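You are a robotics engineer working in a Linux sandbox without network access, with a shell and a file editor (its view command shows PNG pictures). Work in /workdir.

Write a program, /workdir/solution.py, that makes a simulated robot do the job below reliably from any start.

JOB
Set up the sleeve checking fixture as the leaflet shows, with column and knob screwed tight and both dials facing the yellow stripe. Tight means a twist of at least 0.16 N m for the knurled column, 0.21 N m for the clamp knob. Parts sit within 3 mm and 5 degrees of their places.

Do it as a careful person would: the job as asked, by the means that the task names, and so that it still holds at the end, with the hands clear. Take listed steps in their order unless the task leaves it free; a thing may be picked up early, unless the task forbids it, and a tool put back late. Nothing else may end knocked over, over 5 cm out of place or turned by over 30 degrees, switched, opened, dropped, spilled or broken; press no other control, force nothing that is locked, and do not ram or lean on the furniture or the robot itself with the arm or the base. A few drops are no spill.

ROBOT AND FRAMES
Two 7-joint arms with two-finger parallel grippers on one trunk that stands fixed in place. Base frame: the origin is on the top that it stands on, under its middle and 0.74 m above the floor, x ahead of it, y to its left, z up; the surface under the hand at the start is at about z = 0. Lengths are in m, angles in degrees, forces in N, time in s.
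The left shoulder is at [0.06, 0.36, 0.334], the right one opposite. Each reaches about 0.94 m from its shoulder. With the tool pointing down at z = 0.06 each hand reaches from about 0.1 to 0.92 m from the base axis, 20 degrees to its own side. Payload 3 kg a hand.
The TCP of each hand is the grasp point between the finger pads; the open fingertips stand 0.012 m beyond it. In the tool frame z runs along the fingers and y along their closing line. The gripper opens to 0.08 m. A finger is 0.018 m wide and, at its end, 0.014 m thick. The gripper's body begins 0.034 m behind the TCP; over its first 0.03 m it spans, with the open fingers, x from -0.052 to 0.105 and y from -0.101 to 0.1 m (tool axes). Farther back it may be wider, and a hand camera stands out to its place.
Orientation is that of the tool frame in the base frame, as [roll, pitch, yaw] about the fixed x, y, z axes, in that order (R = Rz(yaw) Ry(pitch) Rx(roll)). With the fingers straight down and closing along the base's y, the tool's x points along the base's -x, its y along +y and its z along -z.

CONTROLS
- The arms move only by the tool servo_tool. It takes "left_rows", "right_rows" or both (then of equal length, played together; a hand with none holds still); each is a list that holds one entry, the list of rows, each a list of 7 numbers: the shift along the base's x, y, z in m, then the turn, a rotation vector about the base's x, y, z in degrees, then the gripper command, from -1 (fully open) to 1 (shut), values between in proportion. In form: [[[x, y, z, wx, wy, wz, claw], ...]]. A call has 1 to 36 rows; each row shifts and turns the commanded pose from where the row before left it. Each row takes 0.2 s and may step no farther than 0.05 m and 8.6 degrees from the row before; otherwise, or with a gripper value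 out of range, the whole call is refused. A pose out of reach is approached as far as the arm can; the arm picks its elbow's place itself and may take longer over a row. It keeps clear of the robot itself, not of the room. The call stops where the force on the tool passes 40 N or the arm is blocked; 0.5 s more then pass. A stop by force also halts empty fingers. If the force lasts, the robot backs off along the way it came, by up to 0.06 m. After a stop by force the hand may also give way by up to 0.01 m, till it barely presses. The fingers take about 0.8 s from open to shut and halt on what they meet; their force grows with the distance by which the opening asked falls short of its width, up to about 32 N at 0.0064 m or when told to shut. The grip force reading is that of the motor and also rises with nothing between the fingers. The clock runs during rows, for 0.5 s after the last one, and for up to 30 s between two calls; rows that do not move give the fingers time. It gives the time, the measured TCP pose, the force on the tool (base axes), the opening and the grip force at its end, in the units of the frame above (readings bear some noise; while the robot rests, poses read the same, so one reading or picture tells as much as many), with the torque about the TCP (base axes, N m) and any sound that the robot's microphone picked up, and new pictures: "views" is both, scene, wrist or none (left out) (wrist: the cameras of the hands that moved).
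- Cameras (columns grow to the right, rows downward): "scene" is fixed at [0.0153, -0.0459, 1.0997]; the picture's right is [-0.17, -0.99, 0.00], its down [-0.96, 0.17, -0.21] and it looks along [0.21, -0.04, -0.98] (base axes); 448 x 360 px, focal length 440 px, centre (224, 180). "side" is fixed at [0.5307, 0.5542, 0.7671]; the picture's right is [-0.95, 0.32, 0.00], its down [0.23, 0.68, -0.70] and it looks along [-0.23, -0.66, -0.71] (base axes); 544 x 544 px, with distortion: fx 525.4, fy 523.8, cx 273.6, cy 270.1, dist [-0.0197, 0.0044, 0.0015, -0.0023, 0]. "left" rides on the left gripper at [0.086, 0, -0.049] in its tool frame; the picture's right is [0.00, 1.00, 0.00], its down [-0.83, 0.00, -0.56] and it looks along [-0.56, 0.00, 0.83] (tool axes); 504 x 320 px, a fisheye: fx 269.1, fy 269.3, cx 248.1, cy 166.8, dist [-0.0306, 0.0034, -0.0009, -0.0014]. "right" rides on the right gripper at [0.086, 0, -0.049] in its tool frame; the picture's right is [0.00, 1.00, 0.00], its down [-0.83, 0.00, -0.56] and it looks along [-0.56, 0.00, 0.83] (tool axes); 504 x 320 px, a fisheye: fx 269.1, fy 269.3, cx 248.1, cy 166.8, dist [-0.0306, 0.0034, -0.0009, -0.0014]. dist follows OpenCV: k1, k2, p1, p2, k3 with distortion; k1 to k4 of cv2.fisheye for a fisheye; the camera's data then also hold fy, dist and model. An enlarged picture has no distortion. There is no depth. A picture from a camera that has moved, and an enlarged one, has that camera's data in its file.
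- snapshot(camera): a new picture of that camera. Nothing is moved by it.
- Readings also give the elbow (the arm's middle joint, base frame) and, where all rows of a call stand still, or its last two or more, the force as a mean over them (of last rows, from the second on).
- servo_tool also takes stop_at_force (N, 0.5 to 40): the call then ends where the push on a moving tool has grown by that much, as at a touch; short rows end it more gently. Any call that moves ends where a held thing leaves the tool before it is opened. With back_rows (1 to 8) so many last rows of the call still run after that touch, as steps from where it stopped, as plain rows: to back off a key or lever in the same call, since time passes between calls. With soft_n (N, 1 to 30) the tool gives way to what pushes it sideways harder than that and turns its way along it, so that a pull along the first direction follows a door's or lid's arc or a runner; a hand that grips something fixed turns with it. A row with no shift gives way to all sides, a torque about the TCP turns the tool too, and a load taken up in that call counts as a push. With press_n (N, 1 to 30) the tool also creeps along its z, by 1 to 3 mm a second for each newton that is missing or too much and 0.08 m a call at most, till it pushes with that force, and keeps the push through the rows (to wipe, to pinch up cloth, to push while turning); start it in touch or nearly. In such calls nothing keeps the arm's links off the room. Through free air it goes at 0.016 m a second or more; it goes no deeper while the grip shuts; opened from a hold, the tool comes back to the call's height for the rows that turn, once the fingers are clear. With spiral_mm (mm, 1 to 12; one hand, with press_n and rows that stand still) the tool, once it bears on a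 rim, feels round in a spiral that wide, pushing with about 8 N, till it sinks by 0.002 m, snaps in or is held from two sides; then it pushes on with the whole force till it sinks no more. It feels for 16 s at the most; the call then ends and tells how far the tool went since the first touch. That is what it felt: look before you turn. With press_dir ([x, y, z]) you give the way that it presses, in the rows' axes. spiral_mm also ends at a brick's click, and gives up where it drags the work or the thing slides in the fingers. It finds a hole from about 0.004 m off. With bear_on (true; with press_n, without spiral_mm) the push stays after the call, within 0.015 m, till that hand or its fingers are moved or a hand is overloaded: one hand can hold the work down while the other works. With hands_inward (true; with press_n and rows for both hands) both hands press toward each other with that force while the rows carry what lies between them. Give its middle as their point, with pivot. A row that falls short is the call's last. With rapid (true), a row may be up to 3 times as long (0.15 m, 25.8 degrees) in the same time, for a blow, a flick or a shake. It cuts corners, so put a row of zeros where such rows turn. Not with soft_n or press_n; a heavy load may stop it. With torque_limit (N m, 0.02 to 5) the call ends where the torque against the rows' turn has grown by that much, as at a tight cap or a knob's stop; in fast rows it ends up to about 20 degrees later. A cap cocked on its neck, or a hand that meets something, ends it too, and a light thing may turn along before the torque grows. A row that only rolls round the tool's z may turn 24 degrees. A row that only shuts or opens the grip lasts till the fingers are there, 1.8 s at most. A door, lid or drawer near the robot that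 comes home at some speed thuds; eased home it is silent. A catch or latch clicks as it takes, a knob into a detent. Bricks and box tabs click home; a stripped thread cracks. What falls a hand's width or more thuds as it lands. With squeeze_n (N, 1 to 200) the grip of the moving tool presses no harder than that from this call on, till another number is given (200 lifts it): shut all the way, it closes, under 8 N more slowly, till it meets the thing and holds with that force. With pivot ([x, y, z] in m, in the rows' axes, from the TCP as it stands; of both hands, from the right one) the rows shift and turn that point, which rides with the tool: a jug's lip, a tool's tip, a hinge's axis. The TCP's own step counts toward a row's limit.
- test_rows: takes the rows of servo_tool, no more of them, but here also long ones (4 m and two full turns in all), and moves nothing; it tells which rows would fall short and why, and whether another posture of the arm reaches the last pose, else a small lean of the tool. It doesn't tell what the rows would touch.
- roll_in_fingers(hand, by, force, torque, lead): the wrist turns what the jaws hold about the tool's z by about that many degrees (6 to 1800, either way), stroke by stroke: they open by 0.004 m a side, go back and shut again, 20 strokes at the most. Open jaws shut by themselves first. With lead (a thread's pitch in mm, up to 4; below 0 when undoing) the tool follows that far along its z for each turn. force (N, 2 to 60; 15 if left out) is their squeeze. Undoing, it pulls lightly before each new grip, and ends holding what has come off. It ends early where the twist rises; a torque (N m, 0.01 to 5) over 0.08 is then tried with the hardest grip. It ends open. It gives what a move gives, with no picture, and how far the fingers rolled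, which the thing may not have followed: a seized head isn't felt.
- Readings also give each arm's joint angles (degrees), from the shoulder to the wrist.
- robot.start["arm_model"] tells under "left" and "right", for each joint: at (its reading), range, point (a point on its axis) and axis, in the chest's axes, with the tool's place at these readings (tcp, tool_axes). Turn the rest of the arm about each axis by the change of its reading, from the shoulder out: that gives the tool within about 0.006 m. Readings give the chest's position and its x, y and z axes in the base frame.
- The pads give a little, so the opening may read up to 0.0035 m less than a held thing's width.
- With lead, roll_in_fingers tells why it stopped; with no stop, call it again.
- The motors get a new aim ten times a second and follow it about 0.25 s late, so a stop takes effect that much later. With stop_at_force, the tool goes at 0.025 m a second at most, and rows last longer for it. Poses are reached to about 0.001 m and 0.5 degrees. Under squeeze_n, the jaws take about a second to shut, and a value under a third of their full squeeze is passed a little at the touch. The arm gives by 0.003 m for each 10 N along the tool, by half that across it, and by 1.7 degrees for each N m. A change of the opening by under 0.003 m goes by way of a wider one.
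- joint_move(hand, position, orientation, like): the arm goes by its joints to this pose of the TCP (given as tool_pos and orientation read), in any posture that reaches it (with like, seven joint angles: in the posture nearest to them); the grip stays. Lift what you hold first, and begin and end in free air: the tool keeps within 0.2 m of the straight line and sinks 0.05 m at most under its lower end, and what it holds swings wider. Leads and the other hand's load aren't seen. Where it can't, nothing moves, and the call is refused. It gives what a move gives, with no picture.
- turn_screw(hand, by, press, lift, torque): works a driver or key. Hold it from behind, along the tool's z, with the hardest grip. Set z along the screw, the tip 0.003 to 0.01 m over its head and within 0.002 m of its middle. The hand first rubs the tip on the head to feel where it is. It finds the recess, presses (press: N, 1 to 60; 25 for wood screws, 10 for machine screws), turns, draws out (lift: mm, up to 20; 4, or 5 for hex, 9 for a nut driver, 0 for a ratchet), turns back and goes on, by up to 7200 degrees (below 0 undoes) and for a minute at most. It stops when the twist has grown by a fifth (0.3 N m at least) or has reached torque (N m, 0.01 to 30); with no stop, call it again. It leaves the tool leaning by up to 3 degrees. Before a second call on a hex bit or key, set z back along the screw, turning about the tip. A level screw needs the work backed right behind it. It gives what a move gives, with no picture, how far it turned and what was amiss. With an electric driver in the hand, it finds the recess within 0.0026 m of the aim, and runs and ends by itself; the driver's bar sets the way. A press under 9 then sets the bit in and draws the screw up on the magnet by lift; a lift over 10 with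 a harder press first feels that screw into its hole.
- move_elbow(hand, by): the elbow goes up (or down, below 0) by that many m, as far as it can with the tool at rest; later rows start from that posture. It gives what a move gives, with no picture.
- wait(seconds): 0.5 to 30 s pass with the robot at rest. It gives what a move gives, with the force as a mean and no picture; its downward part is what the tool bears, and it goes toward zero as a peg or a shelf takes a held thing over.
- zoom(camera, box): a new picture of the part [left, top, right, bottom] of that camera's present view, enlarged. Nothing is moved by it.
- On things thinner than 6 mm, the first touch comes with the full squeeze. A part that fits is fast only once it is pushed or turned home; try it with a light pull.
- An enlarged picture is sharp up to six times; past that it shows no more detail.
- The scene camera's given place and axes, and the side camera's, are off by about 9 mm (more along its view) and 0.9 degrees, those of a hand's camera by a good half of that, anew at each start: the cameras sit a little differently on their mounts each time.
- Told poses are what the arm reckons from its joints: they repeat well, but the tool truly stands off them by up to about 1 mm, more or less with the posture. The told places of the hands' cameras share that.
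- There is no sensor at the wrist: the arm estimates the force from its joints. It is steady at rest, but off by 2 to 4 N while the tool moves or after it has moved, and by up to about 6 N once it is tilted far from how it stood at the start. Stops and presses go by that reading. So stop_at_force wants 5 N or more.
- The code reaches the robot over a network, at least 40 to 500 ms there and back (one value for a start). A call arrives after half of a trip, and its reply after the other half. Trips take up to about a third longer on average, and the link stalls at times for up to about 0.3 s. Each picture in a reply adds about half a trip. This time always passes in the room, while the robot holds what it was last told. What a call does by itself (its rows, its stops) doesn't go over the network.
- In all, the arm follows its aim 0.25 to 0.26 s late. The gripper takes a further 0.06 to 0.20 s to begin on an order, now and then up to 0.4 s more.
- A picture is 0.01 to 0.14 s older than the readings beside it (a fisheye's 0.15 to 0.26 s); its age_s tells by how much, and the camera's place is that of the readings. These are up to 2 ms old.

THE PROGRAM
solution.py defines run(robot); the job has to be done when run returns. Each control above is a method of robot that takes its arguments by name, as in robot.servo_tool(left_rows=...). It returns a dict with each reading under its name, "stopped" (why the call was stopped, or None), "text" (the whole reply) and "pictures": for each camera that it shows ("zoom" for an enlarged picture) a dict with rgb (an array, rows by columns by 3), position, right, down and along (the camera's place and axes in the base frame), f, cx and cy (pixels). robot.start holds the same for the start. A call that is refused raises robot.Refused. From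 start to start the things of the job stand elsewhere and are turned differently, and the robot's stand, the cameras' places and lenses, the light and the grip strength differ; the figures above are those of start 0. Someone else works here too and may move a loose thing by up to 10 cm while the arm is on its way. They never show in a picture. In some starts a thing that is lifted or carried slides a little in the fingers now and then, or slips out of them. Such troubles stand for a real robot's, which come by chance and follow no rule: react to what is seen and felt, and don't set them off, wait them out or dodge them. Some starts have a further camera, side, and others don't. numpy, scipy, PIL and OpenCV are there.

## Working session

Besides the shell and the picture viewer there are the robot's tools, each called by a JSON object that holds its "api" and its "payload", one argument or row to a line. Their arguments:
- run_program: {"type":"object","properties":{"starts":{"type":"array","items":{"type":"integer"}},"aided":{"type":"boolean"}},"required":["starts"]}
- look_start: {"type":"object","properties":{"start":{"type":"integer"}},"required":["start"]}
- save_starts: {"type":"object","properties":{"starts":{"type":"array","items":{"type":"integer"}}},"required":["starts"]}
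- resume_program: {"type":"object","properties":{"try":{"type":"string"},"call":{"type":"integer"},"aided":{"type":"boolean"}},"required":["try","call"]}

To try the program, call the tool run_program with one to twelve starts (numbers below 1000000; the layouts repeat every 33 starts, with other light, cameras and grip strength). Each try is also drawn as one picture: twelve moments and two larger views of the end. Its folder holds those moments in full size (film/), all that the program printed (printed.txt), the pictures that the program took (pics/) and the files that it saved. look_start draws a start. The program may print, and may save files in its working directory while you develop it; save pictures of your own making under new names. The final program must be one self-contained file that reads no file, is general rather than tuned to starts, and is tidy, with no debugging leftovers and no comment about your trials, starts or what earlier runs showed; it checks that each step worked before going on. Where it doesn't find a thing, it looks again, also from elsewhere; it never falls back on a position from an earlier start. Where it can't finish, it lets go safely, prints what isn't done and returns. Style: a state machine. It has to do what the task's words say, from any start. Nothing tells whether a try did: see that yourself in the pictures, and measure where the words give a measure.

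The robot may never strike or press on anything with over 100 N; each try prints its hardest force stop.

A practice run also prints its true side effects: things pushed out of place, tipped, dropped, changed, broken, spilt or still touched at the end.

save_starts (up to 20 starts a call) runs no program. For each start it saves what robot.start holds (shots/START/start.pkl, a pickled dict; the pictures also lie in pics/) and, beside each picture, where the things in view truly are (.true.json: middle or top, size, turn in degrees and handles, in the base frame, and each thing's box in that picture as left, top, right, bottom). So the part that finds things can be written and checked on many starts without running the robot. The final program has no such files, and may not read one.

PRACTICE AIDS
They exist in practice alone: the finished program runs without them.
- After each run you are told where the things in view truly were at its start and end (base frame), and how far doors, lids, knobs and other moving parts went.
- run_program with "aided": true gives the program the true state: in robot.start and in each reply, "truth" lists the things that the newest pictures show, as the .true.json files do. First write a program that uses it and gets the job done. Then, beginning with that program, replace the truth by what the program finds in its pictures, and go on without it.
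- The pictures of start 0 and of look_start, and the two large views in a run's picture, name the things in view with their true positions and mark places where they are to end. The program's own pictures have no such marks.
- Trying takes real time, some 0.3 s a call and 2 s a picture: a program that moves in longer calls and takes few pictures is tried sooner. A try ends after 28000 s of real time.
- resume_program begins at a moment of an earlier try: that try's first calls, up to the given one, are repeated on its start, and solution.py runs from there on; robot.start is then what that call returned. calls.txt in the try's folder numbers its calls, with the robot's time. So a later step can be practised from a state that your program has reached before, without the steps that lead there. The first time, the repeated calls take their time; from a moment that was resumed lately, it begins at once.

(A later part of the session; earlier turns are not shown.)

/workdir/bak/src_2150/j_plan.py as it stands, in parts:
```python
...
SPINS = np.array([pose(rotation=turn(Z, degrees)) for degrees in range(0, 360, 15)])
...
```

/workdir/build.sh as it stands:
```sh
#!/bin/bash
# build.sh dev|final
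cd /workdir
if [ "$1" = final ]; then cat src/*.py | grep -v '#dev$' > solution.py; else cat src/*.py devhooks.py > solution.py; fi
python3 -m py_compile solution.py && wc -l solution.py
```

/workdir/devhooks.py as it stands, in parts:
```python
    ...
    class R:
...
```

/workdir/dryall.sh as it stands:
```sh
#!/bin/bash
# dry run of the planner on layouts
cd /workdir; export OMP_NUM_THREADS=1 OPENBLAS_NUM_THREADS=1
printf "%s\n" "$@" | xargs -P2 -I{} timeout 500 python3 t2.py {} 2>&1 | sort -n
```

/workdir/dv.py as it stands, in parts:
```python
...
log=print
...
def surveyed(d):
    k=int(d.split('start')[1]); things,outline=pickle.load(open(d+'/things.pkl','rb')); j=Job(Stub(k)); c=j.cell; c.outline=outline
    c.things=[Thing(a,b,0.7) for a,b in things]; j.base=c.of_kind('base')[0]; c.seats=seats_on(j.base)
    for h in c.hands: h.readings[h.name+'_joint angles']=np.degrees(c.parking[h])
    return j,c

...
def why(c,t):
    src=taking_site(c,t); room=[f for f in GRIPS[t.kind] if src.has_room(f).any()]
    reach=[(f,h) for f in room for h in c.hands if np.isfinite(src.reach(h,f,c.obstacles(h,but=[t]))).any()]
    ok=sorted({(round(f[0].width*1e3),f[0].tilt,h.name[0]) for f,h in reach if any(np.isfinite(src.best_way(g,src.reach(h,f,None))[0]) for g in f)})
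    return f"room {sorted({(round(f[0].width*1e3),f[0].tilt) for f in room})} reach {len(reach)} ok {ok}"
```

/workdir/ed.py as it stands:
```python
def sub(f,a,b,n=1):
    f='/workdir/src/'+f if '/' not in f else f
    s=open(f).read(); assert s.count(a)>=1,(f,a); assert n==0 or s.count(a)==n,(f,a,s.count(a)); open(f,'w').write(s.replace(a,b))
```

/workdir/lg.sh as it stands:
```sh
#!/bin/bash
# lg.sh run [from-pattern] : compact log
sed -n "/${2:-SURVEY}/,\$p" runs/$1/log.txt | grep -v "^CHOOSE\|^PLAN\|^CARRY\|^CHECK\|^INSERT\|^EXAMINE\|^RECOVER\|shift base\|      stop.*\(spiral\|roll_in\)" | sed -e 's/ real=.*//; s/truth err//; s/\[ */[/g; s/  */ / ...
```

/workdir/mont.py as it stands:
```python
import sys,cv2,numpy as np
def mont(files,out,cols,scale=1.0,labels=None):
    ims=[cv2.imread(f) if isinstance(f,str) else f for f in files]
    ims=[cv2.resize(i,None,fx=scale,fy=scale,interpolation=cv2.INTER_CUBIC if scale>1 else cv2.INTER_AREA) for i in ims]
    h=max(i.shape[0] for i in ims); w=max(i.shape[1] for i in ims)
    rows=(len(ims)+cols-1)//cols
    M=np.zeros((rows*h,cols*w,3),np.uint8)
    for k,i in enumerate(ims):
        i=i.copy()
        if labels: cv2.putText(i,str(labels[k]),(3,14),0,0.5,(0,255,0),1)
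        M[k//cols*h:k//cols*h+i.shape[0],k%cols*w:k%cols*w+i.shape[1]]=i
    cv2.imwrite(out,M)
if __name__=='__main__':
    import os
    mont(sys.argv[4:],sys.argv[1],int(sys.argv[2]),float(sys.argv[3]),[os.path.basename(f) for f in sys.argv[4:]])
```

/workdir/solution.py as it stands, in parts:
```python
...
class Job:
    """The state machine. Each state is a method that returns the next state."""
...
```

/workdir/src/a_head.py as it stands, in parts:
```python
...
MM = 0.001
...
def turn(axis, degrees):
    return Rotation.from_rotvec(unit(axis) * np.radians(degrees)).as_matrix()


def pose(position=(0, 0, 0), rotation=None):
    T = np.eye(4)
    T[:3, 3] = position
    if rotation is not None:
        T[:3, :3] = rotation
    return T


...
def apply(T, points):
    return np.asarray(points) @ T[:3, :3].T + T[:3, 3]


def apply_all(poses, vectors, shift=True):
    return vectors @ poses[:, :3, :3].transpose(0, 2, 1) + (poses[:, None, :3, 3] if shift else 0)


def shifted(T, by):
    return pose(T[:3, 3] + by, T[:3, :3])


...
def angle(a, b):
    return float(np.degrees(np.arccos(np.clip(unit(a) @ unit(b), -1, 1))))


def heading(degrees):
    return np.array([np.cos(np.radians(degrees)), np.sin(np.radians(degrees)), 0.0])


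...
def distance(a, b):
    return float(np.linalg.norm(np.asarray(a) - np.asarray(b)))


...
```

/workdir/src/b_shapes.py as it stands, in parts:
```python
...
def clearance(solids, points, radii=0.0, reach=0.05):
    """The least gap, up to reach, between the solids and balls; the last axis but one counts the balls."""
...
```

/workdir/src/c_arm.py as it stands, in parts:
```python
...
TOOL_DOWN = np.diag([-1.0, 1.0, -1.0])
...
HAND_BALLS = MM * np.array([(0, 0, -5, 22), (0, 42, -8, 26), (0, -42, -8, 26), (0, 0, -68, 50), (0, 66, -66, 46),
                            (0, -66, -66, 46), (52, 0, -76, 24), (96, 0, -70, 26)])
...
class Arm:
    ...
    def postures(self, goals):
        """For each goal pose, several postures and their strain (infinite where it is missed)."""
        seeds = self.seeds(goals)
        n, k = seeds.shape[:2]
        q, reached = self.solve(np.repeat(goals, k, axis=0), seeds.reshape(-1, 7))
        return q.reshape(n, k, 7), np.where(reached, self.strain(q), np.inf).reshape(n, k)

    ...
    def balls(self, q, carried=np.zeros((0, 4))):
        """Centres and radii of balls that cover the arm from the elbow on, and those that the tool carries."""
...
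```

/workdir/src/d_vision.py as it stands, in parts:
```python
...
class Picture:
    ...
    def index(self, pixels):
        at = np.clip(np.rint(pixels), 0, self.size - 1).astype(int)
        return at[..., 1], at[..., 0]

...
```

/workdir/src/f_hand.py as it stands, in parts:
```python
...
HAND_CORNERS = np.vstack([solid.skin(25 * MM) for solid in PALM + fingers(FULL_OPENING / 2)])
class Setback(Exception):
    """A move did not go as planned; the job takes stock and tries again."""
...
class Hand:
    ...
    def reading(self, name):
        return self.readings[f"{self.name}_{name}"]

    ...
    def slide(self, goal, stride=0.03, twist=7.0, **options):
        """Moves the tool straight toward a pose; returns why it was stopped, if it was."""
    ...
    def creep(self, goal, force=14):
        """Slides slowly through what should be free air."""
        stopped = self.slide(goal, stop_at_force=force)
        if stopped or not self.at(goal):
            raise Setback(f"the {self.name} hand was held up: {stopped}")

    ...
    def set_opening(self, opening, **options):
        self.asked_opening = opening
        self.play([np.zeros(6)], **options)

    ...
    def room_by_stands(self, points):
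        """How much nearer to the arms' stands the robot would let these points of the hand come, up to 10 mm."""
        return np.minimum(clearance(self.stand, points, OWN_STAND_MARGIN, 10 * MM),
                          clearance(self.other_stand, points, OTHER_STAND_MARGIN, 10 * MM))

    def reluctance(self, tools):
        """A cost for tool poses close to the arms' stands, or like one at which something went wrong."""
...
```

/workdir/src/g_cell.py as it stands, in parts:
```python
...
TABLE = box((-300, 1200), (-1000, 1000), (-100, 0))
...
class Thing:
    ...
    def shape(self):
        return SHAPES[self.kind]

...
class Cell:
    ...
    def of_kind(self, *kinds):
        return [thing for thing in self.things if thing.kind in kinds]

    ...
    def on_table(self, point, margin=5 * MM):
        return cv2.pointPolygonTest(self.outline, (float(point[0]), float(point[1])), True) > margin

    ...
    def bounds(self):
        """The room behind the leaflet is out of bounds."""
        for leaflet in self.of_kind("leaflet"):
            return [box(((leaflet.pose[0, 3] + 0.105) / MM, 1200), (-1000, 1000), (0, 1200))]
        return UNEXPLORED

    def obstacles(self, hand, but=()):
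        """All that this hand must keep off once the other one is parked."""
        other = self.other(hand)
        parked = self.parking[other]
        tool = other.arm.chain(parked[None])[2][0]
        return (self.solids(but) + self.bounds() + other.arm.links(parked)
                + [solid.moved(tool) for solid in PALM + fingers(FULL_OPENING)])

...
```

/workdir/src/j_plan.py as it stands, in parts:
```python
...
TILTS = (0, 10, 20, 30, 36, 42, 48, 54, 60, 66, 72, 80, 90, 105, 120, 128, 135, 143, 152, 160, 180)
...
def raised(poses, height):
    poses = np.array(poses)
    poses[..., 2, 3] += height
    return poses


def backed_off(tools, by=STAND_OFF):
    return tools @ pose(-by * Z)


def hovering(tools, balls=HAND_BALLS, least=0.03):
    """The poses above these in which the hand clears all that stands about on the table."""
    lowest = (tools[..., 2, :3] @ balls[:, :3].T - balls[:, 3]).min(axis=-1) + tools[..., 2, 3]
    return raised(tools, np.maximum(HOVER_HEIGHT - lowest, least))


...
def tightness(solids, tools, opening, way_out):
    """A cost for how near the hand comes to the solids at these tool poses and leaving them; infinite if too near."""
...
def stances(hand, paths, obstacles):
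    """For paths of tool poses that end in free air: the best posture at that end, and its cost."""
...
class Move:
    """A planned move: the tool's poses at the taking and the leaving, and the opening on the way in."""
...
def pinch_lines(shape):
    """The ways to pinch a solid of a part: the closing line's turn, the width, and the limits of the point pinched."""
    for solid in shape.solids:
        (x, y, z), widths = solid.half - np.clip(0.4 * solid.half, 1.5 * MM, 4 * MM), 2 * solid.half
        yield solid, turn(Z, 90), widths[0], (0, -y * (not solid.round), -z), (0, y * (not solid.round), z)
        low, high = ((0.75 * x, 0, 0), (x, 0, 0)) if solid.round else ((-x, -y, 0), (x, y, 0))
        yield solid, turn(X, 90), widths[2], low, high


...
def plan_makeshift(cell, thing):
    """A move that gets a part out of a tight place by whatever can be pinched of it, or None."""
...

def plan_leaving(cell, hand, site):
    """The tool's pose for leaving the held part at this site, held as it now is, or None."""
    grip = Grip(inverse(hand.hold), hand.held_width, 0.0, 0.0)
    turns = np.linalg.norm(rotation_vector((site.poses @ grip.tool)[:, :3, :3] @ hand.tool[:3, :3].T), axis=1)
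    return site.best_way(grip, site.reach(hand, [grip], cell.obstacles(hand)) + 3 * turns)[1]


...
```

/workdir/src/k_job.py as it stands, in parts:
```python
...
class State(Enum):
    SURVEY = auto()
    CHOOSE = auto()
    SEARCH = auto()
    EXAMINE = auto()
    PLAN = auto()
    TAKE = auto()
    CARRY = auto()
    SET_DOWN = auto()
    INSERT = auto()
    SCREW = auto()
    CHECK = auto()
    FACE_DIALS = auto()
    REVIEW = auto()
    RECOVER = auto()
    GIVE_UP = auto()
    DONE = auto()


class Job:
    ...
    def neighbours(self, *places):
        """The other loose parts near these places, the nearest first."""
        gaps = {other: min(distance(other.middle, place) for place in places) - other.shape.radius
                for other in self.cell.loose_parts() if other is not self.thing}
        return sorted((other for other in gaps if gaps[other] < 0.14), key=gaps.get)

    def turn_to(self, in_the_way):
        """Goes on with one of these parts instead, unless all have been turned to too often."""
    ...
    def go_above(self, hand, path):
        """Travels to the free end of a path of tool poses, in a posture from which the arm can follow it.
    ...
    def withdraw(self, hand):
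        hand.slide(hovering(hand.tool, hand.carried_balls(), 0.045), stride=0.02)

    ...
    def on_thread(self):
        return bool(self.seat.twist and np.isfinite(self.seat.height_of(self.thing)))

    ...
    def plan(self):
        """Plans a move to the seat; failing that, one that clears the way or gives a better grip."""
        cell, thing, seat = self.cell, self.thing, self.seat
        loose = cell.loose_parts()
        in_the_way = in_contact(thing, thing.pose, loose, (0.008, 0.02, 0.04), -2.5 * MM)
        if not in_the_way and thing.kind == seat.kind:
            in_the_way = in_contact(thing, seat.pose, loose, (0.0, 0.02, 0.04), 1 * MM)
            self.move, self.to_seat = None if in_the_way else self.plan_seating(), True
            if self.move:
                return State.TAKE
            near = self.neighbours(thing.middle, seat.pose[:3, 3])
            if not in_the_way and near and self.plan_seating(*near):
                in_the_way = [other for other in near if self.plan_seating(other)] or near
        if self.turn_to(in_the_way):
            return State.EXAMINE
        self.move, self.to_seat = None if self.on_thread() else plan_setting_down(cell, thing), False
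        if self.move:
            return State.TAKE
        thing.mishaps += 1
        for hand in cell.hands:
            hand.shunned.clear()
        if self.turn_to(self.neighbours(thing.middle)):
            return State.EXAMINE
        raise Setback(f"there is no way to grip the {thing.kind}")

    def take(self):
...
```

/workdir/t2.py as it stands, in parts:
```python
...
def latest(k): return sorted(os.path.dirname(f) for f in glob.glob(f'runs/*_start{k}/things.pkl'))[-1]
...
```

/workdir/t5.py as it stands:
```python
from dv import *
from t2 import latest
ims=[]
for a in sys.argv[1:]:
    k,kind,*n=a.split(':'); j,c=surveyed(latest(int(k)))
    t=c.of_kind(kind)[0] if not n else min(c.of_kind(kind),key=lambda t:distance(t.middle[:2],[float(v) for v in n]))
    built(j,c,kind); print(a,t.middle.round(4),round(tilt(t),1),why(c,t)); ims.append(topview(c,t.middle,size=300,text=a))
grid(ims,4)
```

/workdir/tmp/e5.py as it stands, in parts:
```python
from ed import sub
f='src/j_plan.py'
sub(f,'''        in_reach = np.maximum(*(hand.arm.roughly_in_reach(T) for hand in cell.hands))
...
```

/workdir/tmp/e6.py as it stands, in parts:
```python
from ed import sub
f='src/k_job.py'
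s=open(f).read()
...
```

```bash
cd /workdir && export PYTHONPATH=.:$PYTHONPATH OMP_NUM_THREADS=1 OPENBLAS_NUM_THREADS=1; time ./dryall.sh 14 17 28 41 43 9 77 79 81 84 86 89 90 92 96 97 98 | sed 's/ but but but / /; s/turn:-*[0-9]* //g'
```

```text
9 but but but/20:5s spi>TABLE/-90:10s spi/-36 col>TABLE/-10 col pil sle bri was kno>TABLE/30 kno bus/-30 bus dia>TABLE:21s dia/-90:c20 dia/-36 [54s]
14 but but but/-30:8s spi/30:6s col pil sle/20 bri/10 was kno bus bus/20:7s dia>TABLE:33s dia>TABLE:32s dia/-48 dia/-36 [108s]
17 but:7s but>TABLE/-80:6s but but/-42 spi col>TABLE/-36 col pil sle/54 bri/36 was/-10 kno bus bus dia>TABLE:30s dia/-48 dia/-42 [69s]
28 but but/-36:6s but/42:14s spi col>TABLE/20 col pil sle bri was kno bus FAIL(bush@[0.171, 0.381, 0.01] for bush 13s) dia/-90:c22 dia>TABLE/-105:c19:5s dia/-42 [58s]
41 spi>TABLE/135:c21:13s spi/-36 col pil/10 sle bri was>TABLE:8s was kno>TABLE/10 kno bus bus/30:13s dia>TABLE/-105:c20 dia/-42 dia/54 [62s]
43 spi/-30 col pil sle bri/-30 was kno bus bus/-20:18s dia>TABLE:29s dia/-36 dia/-60 [66s]
77 but>TABLE/-80:5s but but/-20 but/-42 spi/10 col pil sle bri was kno>TABLE/10 kno bus bus dia>TABLE:19s dia/-36 dia>TABLE:14s dia>TABLE/-105 dia/-36 [62s]
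79 spi/-42 col>TABLE/-30 col pil sle bri was kno bus bus/-36:7s dia/-42 dia>TABLE:14s dia/-20 [35s]
81 but but/-10 but/42:7s spi/-36 col pil sle bri/-30 was kno>TABLE/42 kno bus bus dia>TABLE:13s dia/-42 dia/-60 [35s]
84 but but but/-10 spi col dia>TABLE/-42 pil/10 sle/-30 bri>TABLE bri was kno bus bus/-36 dia>TABLE:19s dia/-42 dia/-36 [43s]
86 but but but/30 spi/10 col pil sle bri was kno>TABLE/-10 kno bus bus/-10 dia>TABLE:15s dia/-36 dia/-36 [41s]
89 but/54 but/-30:7s but spi col>TABLE/-36 col pil/10 sle/-42 bri was kno bus bus dia/-66 dia>TABLE:14s dia/-42 [40s]
90 spi col>TABLE/30 col pil sle/10 bri FAIL(washer@[0.048, 0.446, 0.003] for washer 2s) dia>TABLE:20s kno bus bus dia/-54 dia/-36 [40s]
92 spi/30 col pil/20 sle bri>TABLE:6s bri was kno bus bus/-10 dia>TABLE:24s dia/-48 dia/-36 [47s]
96 spi col>TABLE/-36 col pil/10 sle bri was/-20 kno bus bus dia/-72 dia/-36 [18s]
97 but>TABLE:13s but but but>TABLE/-54:7s but/-42 spi col pil/10 sle/-20 bri/20 was>TABLE:6s was kno bus bus dia>TABLE:20s dia/-80:c21 dia/-36 [62s]
98 but but pil>TABLE/20 but>TABLE/128:c21 pil>TABLE but/-42 spi col pil sle bri was kno>TABLE:7s kno bus bus dia/-80:c22 dia>TABLE:16s dia/-48 [59s]
real	7m41.038s
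user	15m6.210s
sys	0m5.042s
```

```bash
cd /workdir && ./lg.sh 034_start28 SURVEY 190 | grep -B2 -A9 "TAKE bush" | cut -c1-170 | tail -52
```

```text
 seated knob [0. 0. 0.8] 0.4 0.51 [1.] [161] | [-0.7 -0.5 0.5] tilt 0 yaw 32.0
 examine bush 0.78 [0.44 0.135 0.01 ] -> [0.44 0.1345 0.0097] tilt 1 [162, 163] [162, 163] False | [0. -0.5 -0.3] tilt 0 yaw -81.0
TAKE bush t=1528
 plan right tilt 0 cost 1.4 open 8.0 to_seat True pad [0. 0. 24.5] leave [0.3394 0.096 0.1055]
 shift bush [-0.4 0.1 0.2] 0.72 164
 closed 19.0 [-0.5 -0.3 1.9]
 exc right servo_tool the bush slipped out of the fingers
 !! TAKE the bush slipped out of the fingers
 examine bush 0.75 [0.171 0.381 0.01 ] -> [0.1713 0.3811 0.0105] tilt 1 [165, 166] [165, 166] False | [0.3 -0.9 0.5] tilt 0 yaw 19.0
TAKE bush t=1567
 plan left tilt 0.0 cost 6.5 open 9.0 to_seat False pad [-12.8 0. 21.7] leave [0.4083 0.5645 0.0233]
 shift bush [-0.3 -0. 0.2] 0.83 167
 closed 18.4 [0.7 -0.1 -1.7]
 hold bush [-0.6 -0.1 -0.3] [-0. -5.9 -0. ] 0.79 168 18.7
SET_DOWN bush t=1601
 examine bush 0.79 [0.401 0.56 0.011] -> [0.3998 0.5593 0.01 ] tilt 1 [169, 170] [169, 170] False | [-0.2 -1.7 -0. ] tilt 0 yaw 10.0
TAKE bush t=1623
 plan left tilt 0 cost 2.4 open 8.0 to_seat True pad [0. 0. 24.5] leave [0.3394 0.096 0.1055]
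 shift bush [0.3 0.2 0.2] 0.78 171
 closed 19.0 [-0.7 -0.3 -2. ]
 hold bush [-0.4 -0.1 -0.8] [0.1 -1.2 -0. ] 0.62 172 19.0
 hold bush [-0.4 0.1 0.3] [0.1 -0.4 -0. ] 0.66 173 19.0
 shift bridge [-0.1 -0.3 0.4] 0.59 173
 down 10.3 drop 1.5 True [0.5 -0.3] [0.3 -0.6 -0.3]
 spiral -0.4 [0. -2.] it sank and bears again, or is held from two sides; the commanded pose is now th
 seated bush [0.3 -0.6 0.4] 0.6 0.63 [1.] [174] | [-0.7 -2.3 -0.4] tilt 0 yaw -81.0
--
 examine bush 0.62 [0.402 0.114 0.006] -> [0.4035 0.1147 0.0101] tilt 179 [176, 177] [176, 177] False | [-0.5 -1.3 0.1] tilt 180 yaw -48.0
 examine bush 0.62 [0.403 0.115 0.01 ] -> [0.4033 0.1149 0.01 ] tilt 179 [178, 179] [178, 179] False | [-0.7 -1.1 0. ] tilt 180 yaw -48.0
TAKE bush t=1684
 plan right tilt 0.0 cost -1.8 open 8.5 to_seat False pad [-2.4 0. -1.3] leave [0.163 0.0058 0.0201]
 shift bush [0.1 0.6 0. ] 0.53 180
 closed 18.7 [0.5 -0.1 1.1]
 hold bush [0.2 0.4 -1.1] [-0. 1. 0.] 0.61 181 18.7
SET_DOWN bush t=1728
 examine bush 0.74 [0.16 -0. 0.014] -> [0.1689 0.0065 0.0092] tilt 71 [182, 183] [182, 183] False | [-0.1 -0.5 0.2] tilt 72 yaw 129.0
TAKE bush t=1748
 plan left tilt -72 cost 16.6 open 4.5 to_seat True pad [23.6 0. 15.4] leave [0.3458 0.0394 0.1082]
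 shift bush [-0.6 -0.1 0.5] 0.67 184
 closed 18.7 [-0.6 -1.2 -1.9]
 hold bush [-0.4 -0. 0.1] [-0. 0.5 0.1] 0.61 185 18.7
 hold bush [0.4 -0. -0.4] [-0. 0.6 0.1] 0.62 186 18.7
 shift bridge [0.2 -0.1 0.8] 0.39 186
 down 0.9 drop -0.0 False [-0. -0.4] [-1.5 2. 5.8]
 seated bush [-0.1 -0.1 -0.1] 0.2 0.63 [1.] [187] | [-0.3 -0.3 0.9] tilt 0 yaw 23.0
 examine dial 0.63 [0.471 -0. 0.009] -> [0.4707 -0.001 0.008 ] tilt 89 [188, 189] [188, 189] False | [-1.3 -2. -1. ] tilt 90 yaw 86.0
```

```bash
cd /workdir && export PYTHONPATH=.:$PYTHONPATH OMP_NUM_THREADS=1 OPENBLAS_NUM_THREADS=1; python3 t5.py 28:bush:0.17:0.38 98:knob 90:washer; grep -n "^15[6-9][0-9]" runs/034_start28/trace.txt | head -12 | cut -c1-300
```

```text
28:bush:0.17:0.38 [0.1708 0.3812 0.01  ] 0.0 room [(20, -36), (20, -30), (20, -20), (20, 42), (20, 48), (20, 54), (20, 60)] reach 0 ok []
98:knob [ 0.1724 -0.3587  0.0117] 2.4 room [(33, -30), (33, -20), (33, 36), (33, 42), (33, 48)] reach 0 ok []
90:washer [0.0482 0.4464 0.0027] 133.6 room [] reach 0 ok []
670:1561.0 right joint_move {'position': [0.359, -0.499, 0.45], 'orientation': [180.0, 0.0, 155.0]} -> [0.3584, -0.4996, 0.4499] [179.8, 0.3, 154.7] F [1.1, -1.4, 0.4] [0.06, 0.08, 0.02] gap 0.0 q [-25.1, -42.2, -0.1, 139.5, 0.2, 82.4, 0.1] 
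671:1565.5 left joint_move {'position': [0.275, 0.561, 0.257], 'orientation': [-180.0, 1.0, 60.0]} -> [0.276, 0.5609, 0.2574] [-179.9, 0.9, 60.1] F [0.3, 0.3, -1.6] [0.09, -0.01, -0.07] gap 0.0388 q [-38.9, -41.8, -4.6, 167.7, -3.4, 55.0, -160.3] 
672:1566.6 left wait {'seconds': 0.5} -> [0.276, 0.5609, 0.2574] [-179.9, 0.9, 60.1] F [0.5, -0.2, -1.6] [0.16, -0.02, -0.06] gap 0.0388 q [-38.9, -41.8, -4.6, 167.7, -3.4, 55.0, -160.2] 
673:1581.8 left joint_move {'position': [0.237, 0.467, 0.188], 'orientation': [-150.0, -20.0, 158.0]} -> [0.2372, 0.4666, 0.1876] [-149.9, -19.8, 157.8] F [0.0, 0.1, -0.4] [0.01, -0.19, 0.01] gap 0.0388 q [-32.0, -23.1, -1.3, 164.7, 2.2, 73.8, -51.2] 
674:1584.0 left joint_move {'position': [0.208, 0.407, 0.149], 'orientation': [-179.0, -53.0, -146.0]} -> [0.2086, 0.4067, 0.1491] [180.0, -52.4, -145.7] F [1.0, 2.0, -2.6] [-0.22, 0.22, 0.22] gap 0.0388 q [-29.3, -9.9, 3.9, 165.2, 7.6, 76.9, 3.2] 
675:1585.0 left servo_tool {'sum': [0.0, 0.0, 0.0, 0.0, 0.0, 0.0], 'n': 1, 'claw': 0.21} -> [0.2086, 0.4067, 0.1491] [-179.9, -52.4, -145.8] F [0.6, 2.2, -3.3] [-0.26, 0.21, 0.1] gap 0.032 q [-29.3, -9.9, 3.8, 165.2, 7.6, 76.9, 3.1] 
676:1589.5 left servo_tool {'stop_at_force': 14, 'sum': [-0.4, 0.4, -98.8, -0.3, -0.0, -0.1], 'n': 4, 'claw': 0.21} -> [0.2076, 0.4067, 0.0506] [-179.1, -52.5, -146.4] F [1.1, -0.1, -1.4] [0.02, 0.12, -0.08] gap 0.032 q [-28.8, 13.0, 3.3, 162.8, 8.2, 56.5, 1.0] 
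677:1590.6 left wait {'seconds': 0.5} -> [0.2076, 0.4067, 0.0507] [-179.1, -52.4, -146.4] F [1.1, -1.0, -1.8] [0.12, 0.18, -0.12] gap 0.032 q [-28.8, 13.0, 3.3, 162.8, 8.2, 56.5, 1.0] 
678:1591.7 left servo_tool {'sum': [-5.4, -3.5, -5.8, 0.1, 0.2, -0.1], 'n': 1, 'claw': 0.21} -> [0.2031, 0.4032, 0.0449] [-178.9, -52.9, -147.1] F [0.5, 1.6, 0.0] [0.04, -0.06, 0.19] gap 0.032 q [-28.5, 14.4, 3.5, 163.0, 8.2, 55.4, 0.7] 
679:1593.7 left servo_tool {'stop_at_force': 10, 'sum': [-24.5, -16.2, -21.9, 0.5, -0.1, 0.4], 'n': 2, 'claw': 0.21} -> [0.1798, 0.3876, 0.024] [-179.9, -52.6, -145.8] F [0.1, -0.2, -1.1] [-0.03, 0.09, -0.05] gap 0.032 q [-28.0, 18.1, 4.2, 166.3, 10.0, 48.0, 0.6] 
680:1594.7 left servo_tool {'squeeze_n': 200, 'sum': [0.0, 0.0, 0.0, 0.0, 0.0, 0.0], 'n': 1, 'claw': 1.0} -> [0.1795, 0.3874, 0.0237] [-179.9, -52.6, -145.8] F [0.7, -0.1, -1.7] [-0.15, 0.13, -0.16] gap 0.0184 q [-28.0, 18.2, 4.2, 166.3, 10.0, 47.9, 0.6] 
681:1596.2 left servo_tool {'sum': [0.0, 0.0, 20.0, 0.0, 0.0, 0.0], 'n': 5, 'claw': 1.0} -> [0.1797, 0.3877, 0.0433] [-179.9, -52.6, -145.8] F [1.3, 0.3, -2.6] [-0.15, 0.2, -0.21] gap 0.0184 q [-28.0, 12.9, 4.2, 167.7, 9.8, 51.8, 0.9] 
```

View /workdir/tmp/o.png

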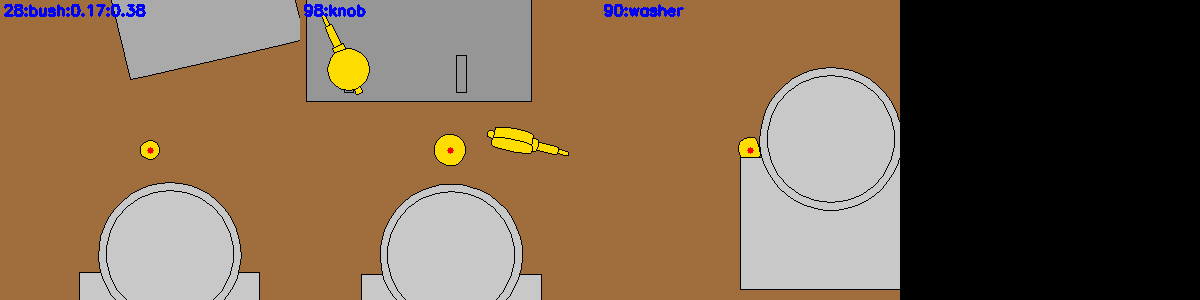

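```bash
cd /workdir && export PYTHONPATH=.:$PYTHONPATH OMP_NUM_THREADS=1 OPENBLAS_NUM_THREADS=1; cat > tmp/b5.py <<'EOF'
from dv import *
from t2 import latest
j,c=surveyed(latest(28)); h=c.hands[0]; c.things=[t for t in c.things if t.kind=='leaflet']; obs=c.obstacles(h)
print(np.degrees(h.arm.high).round(1))
for tilt in (48,52,56,60,66):
  for r in (106,110,114,118,122):
    T=pose(h.arm.points[0]*[1,1,0]+[r*MM,0,0.024],turn(Y,tilt)@TOOL_DOWN)
    out=[]
    for P in (T,backed_off(T),hovering(backed_off(T))):
        q,s=h.arm.postures(P[None]); k=s[0].argmin()
        out.append((bool(np.isfinite(s[0,k])),round(np.degrees(q[0,k,3]),1),round(clearance(obs,*h.arm.balls(q[0,k][None],HAND_BALLS[:0]))[0]*1e3),round(clearance(obs,*h.arm.balls(q[0,k][None],HAND_BALLS))[0]*1e3)))
    print(tilt,r,'stand',round(h.room_by_stands(apply_all(T[None],HAND_CORNERS))[0]*1e3,1),out,stances(h,[T[None],backed_off(T)[None],hovering(backed_off(T))[None]],obs)[1].round(1))
EOF
python3 tmp/b5.py | sed 's/np.float64//g'
```

```text
[164.  99. 164. 174. 164. 179. 119.]
48 106 stand -18.8 [(False, (169.0), 30, 2), (True, (168.1), 30, 30), (False, (169.0), 10, 10)] [inf]
48 110 stand -14.8 [(False, (169.0), 30, 2), (True, (167.4), 33, 33), (False, (169.0), 10, 10)] [inf]
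48 114 stand -10.8 [(False, (169.0), 30, 3), (True, (166.7), 36, 33), (True, (168.6), 12, 12)] [inf]
48 118 stand -6.8 [(False, (169.0), 31, 3), (True, (166.0), 40, 33), (True, (167.9), 15, 15)] [inf]
48 122 stand -2.8 [(True, (168.9), 31, 3), (True, (165.4), 43, 33), (True, (167.2), 18, 18)] [inf]
52 106 stand -11.2 [(True, (168.7), 33, 0), (True, (164.9), 47, 31), (True, (167.3), 18, 18)] [inf]
52 110 stand -7.2 [(True, (168.1), 36, 3), (True, (164.2), 50, 31), (True, (166.6), 22, 22)] [inf]
52 114 stand -3.2 [(True, (167.4), 38, 3), (True, (163.5), 50, 31), (True, (165.9), 25, 25)] [inf]
52 118 stand 0.8 [(True, (166.8), 41, 3), (True, (162.8), 50, 31), (True, (165.2), 29, 29)] [6.4]
52 122 stand 4.8 [(True, (166.2), 44, 3), (True, (162.2), 50, 31), (True, (164.5), 32, 32)] [4.2]
56 106 stand -3.6 [(True, (165.9), 44, 2), (True, (161.7), 50, 28), (True, (164.6), 32, 32)] [inf]
56 110 stand 0.4 [(True, (165.3), 44, 2), (True, (161.0), 50, 28), (True, (163.9), 36, 36)] [6.2]
56 114 stand 4.4 [(True, (164.7), 44, 2), (True, (160.3), 50, 28), (True, (163.2), 39, 39)] [4.1]
56 118 stand 8.4 [(True, (164.0), 44, 2), (True, (159.6), 50, 28), (True, (162.5), 42, 42)] [2.1]
56 122 stand 10.0 [(True, (163.4), 44, 2), (True, (159.0), 50, 28), (True, (161.8), 46, 46)] [1.2]
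60 106 stand -3.2 [(True, (163.2), 37, 2), (True, (158.5), 50, 25), (True, (162.1), 46, 46)] [inf]
60 110 stand 0.7 [(True, (162.5), 37, 2), (True, (157.8), 50, 25), (True, (161.3), 49, 49)] [5.7]
60 114 stand 4.6 [(True, (161.9), 37, 2), (True, (157.2), 50, 25), (True, (160.6), 50, 50)] [3.7]
60 118 stand 8.5 [(True, (161.3), 37, 2), (True, (156.5), 50, 25), (True, (159.9), 50, 50)] [1.6]
60 122 stand 10.0 [(True, (160.6), 37, 2), (True, (155.8), 50, 25), (True, (159.2), 50, 50)] [0.8]
66 106 stand -3.0 [(True, (159.0), 24, 1), (True, (153.8), 42, 20), (True, (158.3), 50, 50)] [inf]
66 110 stand 1.0 [(True, (158.4), 24, 1), (True, (153.1), 42, 20), (True, (157.6), 50, 50)] [5.4]
66 114 stand 4.9 [(True, (157.8), 24, 1), (True, (152.5), 42, 20), (True, (156.9), 50, 50)] [3.3]
66 118 stand 8.8 [(True, (157.1), 24, 1), (True, (151.8), 42, 20), (True, (156.2), 50, 50)] [1.3]
66 122 stand 10.0 [(True, (156.5), 24, 1), (True, (151.1), 42, 20), (True, (155.5), 50, 50)] [0.7]
```

```bash
cd /workdir && export PYTHONPATH=.:$PYTHONPATH OMP_NUM_THREADS=1 OPENBLAS_NUM_THREADS=1; cat > tmp/e1.py <<'EOF'
from ed import sub
sub('src/j_plan.py','''        (x, y, z), widths = solid.half - np.clip(0.4 * solid.half, 1.5 * MM, 4 * MM), 2 * solid.half
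''','''        insets = 1.5 * MM + Z * np.clip(solid.half - 7 * MM, 0, 2.5 * MM)
        (x, y, z), widths = solid.half - insets, 2 * solid.half
''')
sub('src/j_plan.py','''def plan_leaving(''','''def plan_dragging(cell, thing):
    """A move that sets the shut fingertips on a part and draws it out into the open, or None."""
    skin = apply(thing.pose, thing.shape.skin)
    top = skin[skin[:, 2] > skin[:, 2].max() - 1.5 * MM].mean(axis=0)
    solids = [solid for solid in cell.solids(but=[thing]) + cell.bounds() if solid is not TABLE]
    ways = [span * MM * heading(degrees) for span in (20, 30, 40) for degrees in range(0, 360, 15)]
    ways = [way for way in ways if cell.on_table(top + way, thing.shape.radius + 0.02)
            and clearance(solids, skin + np.linspace(way / 4, way, 4)[:, None] + 3 * MM * Z).min() > 1.5 * MM]
    ways.sort(key=lambda way: -clearance(solids, (top + way + 0.06 * Z)[None], 0, 0.2))
    leans = [turn(Y, sign * tilt) @ TOOL_DOWN for tilt in TILTS if tilt <= 66 for sign in (-1, 1)]
    tips = MM * np.array([(-9 * np.sign(R[2, 0].round(3)), 0, 12) for R in leans])
    tools = np.concatenate([pose(top) @ SPINS @ pose(-R @ tip, R) for R, tip in zip(leans, tips)])
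    for way in ways[:4]:
        ends = pose(way) @ tools
        tight = sum(tightness(solids + [TABLE], raised(each, -2 * MM), 0.0, raised) for each in (tools, ends))
        free, moves = np.isfinite(tight), []
        for hand in cell.hands if free.any() else ():
            path = [ends[free], tools[free], hovering(tools[free])]
            costs = (tight[free] + stances(hand, path, cell.obstacles(hand, but=[thing]))[1]
                     + hand.reluctance(tools[free]) + 4 * tools[free, 2, 2])
            k = costs.argmin()
            moves += [Move(hand, None, tools[free][k], 0.0, None, ends[free][k], costs[k])] * bool(costs[k] < np.inf)
        if moves:
            return min(moves, key=lambda move: move.cost)
    return None


def plan_leaving(''')
sub('src/k_job.py','''    TAKE = auto()
''','''    DRAG = auto()
    TAKE = auto()
''')
sub('src/k_job.py','''        if self.turn_to(self.neighbours(thing.middle)):
            return State.EXAMINE
        raise Setback(f"there is no way to grip the {thing.kind}")
''','''        self.move = None if self.on_thread() or thing.mishaps % 2 == 0 else plan_dragging(cell, thing)
        if self.move:
            return State.DRAG
        if self.turn_to(self.neighbours(thing.middle)):
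            return State.EXAMINE
        raise Setback(f"there is no way to grip the {thing.kind}")

    def drag(self):
        """Draws a part that can't be gripped out into the open, with the shut fingertips on its top."""
        move, hand = self.move, self.move.hand
        way = (move.leaving - move.taking)[:3, 3]
        log('    drag', hand.name, 'tilt', round(angle(move.taking[:3, 2], -Z)), round(move.cost, 1), move.taking[:3, 3].round(4), way.round(3))  #dev
        self.go_above(hand, [move.leaving, move.taking, hovering(move.taking)])
        hand.set_opening(0.0)
        hand.creep(raised(move.taking, 0.012))
        hand.slide(raised(move.taking, -3 * MM), stride=0.002, stop_at_force=6)
        log('    pressed', ((hand.tool - move.taking)[:3, 3] * 1e3).round(1), hand.reading('wrist_force'))  #dev
        hand.slide(shifted(hand.tool, way), stride=0.004, stop_at_force=20)
        log('    dragged', ((hand.tool - move.taking)[:3, 3] * 1e3).round(1), hand.reading('wrist_force'))  #dev
        self.thing.pose = shifted(self.thing.pose, way / 2)
        self.withdraw(hand)
        return State.EXAMINE
''')
EOF
python3 tmp/e1.py; cat > tmp/b4.py <<'EOF'
from dv import *
from t2 import latest
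for d,kind,P in (('runs/035_start98','knob',[0.1725,-0.3595,0]),('runs/035_start98','knob',[0.155,-0.37,0]),('runs/034_start28','bush',[0.171,0.381,0])):
    j,c=surveyed(d); t=min(c.of_kind(kind),key=lambda t:distance(t.middle,P)); t.pose=pose(P)
    t0=time.time(); m=plan_dragging(c,t)
    print(m and (m.hand.name,round(m.cost,1),'tilt',round(angle(m.taking[:3,2],-Z)),m.taking[:3,3].round(4),(m.leaving-m.taking)[:3,3].round(3)),round(time.time()-t0))
    for k in range(3):
        m2=plan_makeshift(c,t); print('  makeshift',m2 and round(m2.cost,1))
    if m:
        t.pose=shifted(t.pose,(m.leaving-m.taking)[:3,3]); print(why(c,t))
EOF
python3 tmp/b4.py
```

```text
None 2
  makeshift None
  makeshift None
  makeshift None
None 1
  makeshift None
  makeshift None
  makeshift None
None 2
  makeshift 5.8
  makeshift 5.9
  makeshift 6.4
```

```bash
cd /workdir && export PYTHONPATH=.:$PYTHONPATH OMP_NUM_THREADS=1 OPENBLAS_NUM_THREADS=1; cat > tmp/b6.py <<'EOF'
from dv import *
d,kind,P='runs/035_start98','knob',[0.1725,-0.3595,0]
j,cell=surveyed(d); thing=min(cell.of_kind(kind),key=lambda t:distance(t.middle,P)); thing.pose=pose(P)
s=open('src/j_plan.py').read(); s=s[s.index('def plan_dragging'):s.index('    for way in ways[:4]')]
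exec('\n'.join(l[4:] for l in s.splitlines()[2:]))
print(top,np.round(ways[:6],3).tolist(),len(ways))
tl=np.repeat([sign*tilt for tilt in TILTS if tilt<=66 for sign in (-1,1)],24)
a=tightness(solids+[TABLE],raised(tools,-2*MM),0.0,raised); print(sorted(set(tl[np.isfinite(a)])))
for h in cell.hands:
    r=h.reluctance(tools); print(h.name,'rel',sorted(set(tl[np.isfinite(a+r)])))
    st=stances(h,[tools,hovering(tools)],cell.obstacles(h,but=[thing]))[1]; print(sorted(set(tl[np.isfinite(a+st)])), sorted(set(tl[np.isfinite(st)])))
for way in ways[:8]:
    b=tightness(solids+[TABLE],raised(pose(way)@tools,-2*MM),0.0,raised); print(way.round(3),sorted(set(tl[np.isfinite(a+b+st)])))
EOF
python3 tmp/b6.py | sed 's/np.int64//g'
```

```text
[ 0.1725 -0.3595  0.019 ] [[0.028, 0.028, 0.0], [0.029, 0.008, 0.0], [0.03, 0.0, 0.0], [0.026, 0.015, 0.0], [0.02, 0.035, 0.0], [0.021, 0.021, 0.0]] 44
[(-36), (-30), (48), (54)]
left rel []
[] [(-60), (-54), (60)]
right rel [(54)]
[] [(-66), (-60), (-54), (60), (66)]
[0.028 0.028 0.   ] []
[0.029 0.008 0.   ] []
[0.03 0.   0.  ] []
[0.026 0.015 0.   ] []
[0.02  0.035 0.   ] []
[0.021 0.021 0.   ] []
[ 0.029 -0.008  0.   ] []
[0.02 0.   0.  ] []
```

```bash
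cd /workdir && export PYTHONPATH=.:$PYTHONPATH OMP_NUM_THREADS=1 OPENBLAS_NUM_THREADS=1; cat > tmp/e1.py <<'EOF'
from ed import sub
sub('src/j_plan.py','''for tilt in TILTS if tilt <= 66 for sign in (-1, 1)]
    tips''','''for tilt in range(-66, 67, 2)]
    tips''')
sub('src/j_plan.py','turn(Y, sign * tilt) @ TOOL_DOWN for tilt in range','turn(Y, tilt) @ TOOL_DOWN for tilt in range')
sub('src/j_plan.py','''            path = [ends[free], tools[free], hovering(tools[free])]
''','''            path = dragging_path(tools[free], ends[free])
''')
sub('src/j_plan.py','''def plan_dragging(''','''def dragging_path(starts, ends):
    """From the ends of drags back to their starts, and out to free air."""
    return [ends, starts, backed_off(raised(starts, 5 * MM)), hovering(backed_off(starts))]


def plan_dragging(''')
sub('src/k_job.py','''        self.go_above(hand, [move.leaving, move.taking, hovering(move.taking)])
        hand.set_opening(0.0)
        hand.creep(raised(move.taking, 0.012))
''','''        path = dragging_path(move.taking, move.leaving)
        self.go_above(hand, path)
        hand.set_opening(0.0)
        hand.creep(path[2])
        hand.creep(raised(move.taking, 5 * MM))
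''')
sub('src/k_job.py',"stride=0.002, stop_at_force=6)\n        log('    pressed'","stride=0.002, stop_at_force=6)\n        log('    pressed'")
EOF
python3 tmp/e1.py; sed -i 's/for k in range(3)/for k in range(0)/' tmp/b4.py;  python3 tmp/b4.py
```

```text
('right', np.float64(2.9), 'tilt', 56, array([ 0.1772, -0.3582,  0.0332]), array([0.03, 0.  , 0.  ])) 5
room [(33, -30), (33, -20), (33, -10), (33, 0), (33, 10), (33, 20), (33, 30), (33, 36), (33, 42), (33, 48)] reach 4 ok [(33, -30, 'l'), (33, 42, 'r'), (33, 48, 'l'), (33, 48, 'r')]
None 3
None 5
```

```bash
cd /workdir && export PYTHONPATH=.:$PYTHONPATH OMP_NUM_THREADS=1 OPENBLAS_NUM_THREADS=1; cat > tmp/b4.py <<'EOF'
from dv import *
rng=np.random.default_rng(0)
for k in range(8):
    j,c=surveyed('runs/035_start98'); t=c.of_kind('knob')[0]; P=np.r_[0.1725,-0.3595,0]+rng.uniform(-1,1,3)*[0.002,0.002,0.0007]; t.pose=pose(P)
    t0=time.time(); m=plan_dragging(c,t)
    print(P.round(4),m and (m.hand.name,round(m.cost,1),'tilt',round(angle(m.taking[:3,2],-Z)),m.taking[:3,3].round(4),(m.leaving-m.taking)[:3,3].round(3)),round(time.time()-t0))
EOF
python3 tmp/b4.py; cat > devonly.py <<'EOF'
ONLY='knob'
_choose=Job.choose
def _ch(s):
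    for seat in s.cell.seats:
        if seat.kind==ONLY: break
        seat.filled_by=s.base
    return _choose(s)
Job.choose=_ch
def _carry(s): log('held fine'); return State.DONE
Job.carry=_carry
EOF
./build.sh dev; cat devonly.py >> solution.py
```

```text
[ 0.173  -0.3604 -0.0006] ('right', np.float64(2.8), 'tilt', 56, array([ 0.1778, -0.3591,  0.0325]), array([0.03, 0.  , 0.  ])) 6
[ 0.1706 -0.3582  0.0006] ('right', np.float64(3.6), 'tilt', 56, array([ 0.1753, -0.357 ,  0.0337]), array([0.03, 0.  , 0.  ])) 4
[ 1.729e-01 -3.586e-01  1.000e-04] ('right', np.float64(2.5), 'tilt', 56, array([ 0.1777, -0.3573,  0.0332]), array([0.03, 0.  , 0.  ])) 4
[ 0.1742 -0.3582 -0.0007] ('right', np.float64(2.7), 'tilt', 54, array([ 0.1785, -0.3571,  0.0326]), array([0.03, 0.  , 0.  ])) 6
[ 1.739e-01 -3.614e-01  3.000e-04] ('right', np.float64(2.6), 'tilt', 56, array([ 0.1787, -0.3601,  0.0335]), array([0.03, 0.  , 0.  ])) 7
[ 1.712e-01 -3.580e-01  1.000e-04] ('right', np.float64(3.3), 'tilt', 56, array([ 0.176 , -0.3568,  0.0332]), array([0.03, 0.  , 0.  ])) 3
[ 0.1717 -0.3598 -0.0007] ('right', np.float64(3.4), 'tilt', 56, array([ 0.1764, -0.3585,  0.0325]), array([0.03, 0.  , 0.  ])) 4
[ 1.710e-01 -3.588e-01  2.000e-04] ('right', np.float64(3.5), 'tilt', 56, array([ 0.1757, -0.3575,  0.0334]), array([0.03, 0.  , 0.  ])) 5
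2787 solution.py
```

{"api": "run_program", "payload": {
  "starts": [32,65,98],
  "aided": true
}}

```text
start 32: the program ran to its end; ended at 666 s after 321 calls; force stops 0; side effects: fixture dial0 is still touched; picture: runs/036_start32/film.png
truly, at the start (base frame, m): rest button middle [0.208, 0.295, 0.007], turned -89.0 degrees; rest button middle [0.2, 0.152, 0.012], turned 104.0 degrees; rest button middle [0.166, -0.017, 0.012], turned 131.0 degrees; centring spigot middle [0.36, 0.374, 0.017], turned 168.0 degrees; guide pillar middle [0.331, 0.29, 0.05], turned -90.0 degrees; master sleeve middle [0.415, -0.164, 0.018], turned -38.0 degrees; gauge bridge middle [0.378, -0.497, 0.006], turned -18.0 degrees; thick washer middle [0.462, -0.317, 0.012], turned -7.0 degrees; stem bush middle [0.456, 0.174, 0.01], turned 6.0 degrees; dial gauge middle [0.18, -0.441, 0.016], turned -78.0 degrees; stem bush middle [0.433, -0.013, 0.01], turned 98.0 degrees; dial gauge middle [0.275, -0.242, 0.025], turned 115.0 degrees; knurled column middle [0.211, 0.023, 0.045], turned 106.0 degrees; clamp knob middle [0.173, -0.359, 0.01], turned 38.0 degrees; fixture leaflet middle [0.603, -0.052, 0.133], turned -91.0 degrees; gauge parts board middle [0.345, -0.325, 0.024], turned -90.0 degrees
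truly, at the end (base frame, m): rest button middle [0.208, 0.295, 0.007], turned -89.0 degrees; rest button middle [0.2, 0.152, 0.012], turned 104.0 degrees; rest button middle [0.166, -0.017, 0.012], turned 131.0 degrees; centring spigot middle [0.36, 0.374, 0.017], turned 168.0 degrees; guide pillar middle [0.331, 0.29, 0.05], turned -90.0 degrees; master sleeve middle [0.415, -0.164, 0.018], turned -38.0 degrees; gauge bridge middle [0.378, -0.497, 0.006], turned -18.0 degrees; thick washer middle [0.462, -0.317, 0.012], turned -7.0 degrees; stem bush middle [0.456, 0.174, 0.01], turned 6.0 degrees; dial gauge middle [0.18, -0.444, 0.171], turned -79.0 degrees; stem bush middle [0.433, -0.013, 0.01], turned 98.0 degrees; dial gauge middle [0.275, -0.242, 0.025], turned 115.0 degrees; knurled column middle [0.211, 0.023, 0.045], turned 106.0 degrees; clamp knob middle [0.173, -0.359, 0.01], turned 38.0 degrees; gauge parts board middle [0.345, -0.325, 0.024], turned -90.0 degrees

start 65: the program ran to its end; ended at 478 s after 277 calls; force stops 0; side effects: fixture dial0 is still touched; picture: runs/036_start65/film.png
truly, at the start (base frame, m): rest button middle [0.208, 0.295, 0.007], turned -89.0 degrees; rest button middle [0.2, 0.152, 0.012], turned 104.0 degrees; rest button middle [0.166, -0.017, 0.012], turned 131.0 degrees; centring spigot middle [0.36, 0.374, 0.017], turned 168.0 degrees; guide pillar middle [0.331, 0.29, 0.05], turned -90.0 degrees; master sleeve middle [0.415, -0.164, 0.018], turned -38.0 degrees; gauge bridge middle [0.378, -0.497, 0.006], turned -18.0 degrees; thick washer middle [0.462, -0.317, 0.012], turned -7.0 degrees; stem bush middle [0.456, 0.174, 0.01], turned 6.0 degrees; dial gauge middle [0.18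, -0.441, 0.016], turned -78.0 degrees; stem bush middle [0.433, -0.013, 0.01], turned 98.0 degrees; dial gauge middle [0.275, -0.242, 0.025], turned 115.0 degrees; knurled column middle [0.211, 0.023, 0.045], turned 106.0 degrees; clamp knob middle [0.173, -0.359, 0.01], turned 38.0 degrees; fixture leaflet middle [0.603, -0.052, 0.133], turned -91.0 degrees; gauge parts board middle [0.345, -0.325, 0.024], turned -90.0 degrees
truly, at the end (base frame, m): rest button middle [0.208, 0.295, 0.007], turned -89.0 degrees; rest button middle [0.2, 0.152, 0.012], turned 104.0 degrees; rest button middle [0.166, -0.017, 0.012], turned 131.0 degrees; centring spigot middle [0.36, 0.374, 0.017], turned 168.0 degrees; guide pillar middle [0.331, 0.29, 0.05], turned -90.0 degrees; master sleeve middle [0.415, -0.164, 0.018], turned -38.0 degrees; gauge bridge middle [0.378, -0.497, 0.006], turned -18.0 degrees; thick washer middle [0.462, -0.317, 0.012], turned -7.0 degrees; stem bush middle [0.456, 0.174, 0.01], turned 6.0 degrees; dial gauge middle [0.18, -0.444, 0.167], turned -78.0 degrees; stem bush middle [0.433, -0.013, 0.01], turned 98.0 degrees; dial gauge middle [0.275, -0.242, 0.025], turned 115.0 degrees; knurled column middle [0.211, 0.023, 0.045], turned 106.0 degrees; clamp knob middle [0.173, -0.359, 0.01], turned 38.0 degrees; gauge parts board middle [0.345, -0.325, 0.024], turned -90.0 degrees

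start 98: the program ran to its end; ended at 572 s after 291 calls; force stops 0; side effects: fixture dial0 is still touched; picture: runs/036_start98/film.png
truly, at the start (base frame, m): rest button middle [0.208, 0.295, 0.007], turned -89.0 degrees; rest button middle [0.2, 0.152, 0.012], turned 104.0 degrees; rest button middle [0.166, -0.017, 0.012], turned 131.0 degrees; centring spigot middle [0.36, 0.374, 0.017], turned 168.0 degrees; guide pillar middle [0.331, 0.29, 0.05], turned -90.0 degrees; master sleeve middle [0.415, -0.164, 0.018], turned -38.0 degrees; gauge bridge middle [0.378, -0.497, 0.006], turned -18.0 degrees; thick washer middle [0.462, -0.317, 0.012], turned -7.0 degrees; stem bush middle [0.456, 0.174, 0.01], turned 6.0 degrees; dial gauge middle [0.18, -0.441, 0.016], turned -78.0 degrees; stem bush middle [0.433, -0.013, 0.01], turned 98.0 degrees; dial gauge middle [0.275, -0.242, 0.025], turned 115.0 degrees; knurled column middle [0.211, 0.023, 0.045], turned 106.0 degrees; clamp knob middle [0.173, -0.359, 0.01], turned 38.0 degrees; fixture leaflet middle [0.603, -0.052, 0.133], turned -91.0 degrees; gauge parts board middle [0.345, -0.325, 0.024], turned -90.0 degrees
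truly, at the end (base frame, m): rest button middle [0.208, 0.295, 0.007], turned -89.0 degrees; rest button middle [0.2, 0.152, 0.012], turned 104.0 degrees; rest button middle [0.166, -0.017, 0.012], turned 131.0 degrees; centring spigot middle [0.36, 0.374, 0.017], turned 168.0 degrees; guide pillar middle [0.331, 0.29, 0.05], turned -90.0 degrees; master sleeve middle [0.415, -0.164, 0.018], turned -38.0 degrees; gauge bridge middle [0.378, -0.497, 0.006], turned -18.0 degrees; thick washer middle [0.462, -0.317, 0.012], turned -7.0 degrees; stem bush middle [0.456, 0.174, 0.01], turned 6.0 degrees; dial gauge middle [0.179, -0.444, 0.169], turned -78.0 degrees; stem bush middle [0.433, -0.013, 0.01], turned 98.0 degrees; dial gauge middle [0.275, -0.242, 0.025], turned 115.0 degrees; knurled column middle [0.211, 0.023, 0.045], turned 106.0 degrees; clamp knob middle [0.173, -0.359, 0.01], turned 38.0 degrees; gauge parts board middle [0.345, -0.325, 0.024], turned -90.0 degrees
```

```bash
cd /workdir && cat > devonly.py <<'EOF'
ONLY='knob'
_choose=Job.choose
def _ch(s):
    for seat in s.cell.seats:
        if seat.kind==ONLY: break
        seat.filled_by=s.base
    return _choose(s)
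Job.choose=_ch
_carry0=Job.carry
def _carry(s):
    if s.thing.kind!=ONLY: return _carry0(s)
    log('held fine'); return State.DONE
Job.carry=_carry
EOF
./build.sh dev; cat devonly.py >> solution.py
```

```text
2787 solution.py
```

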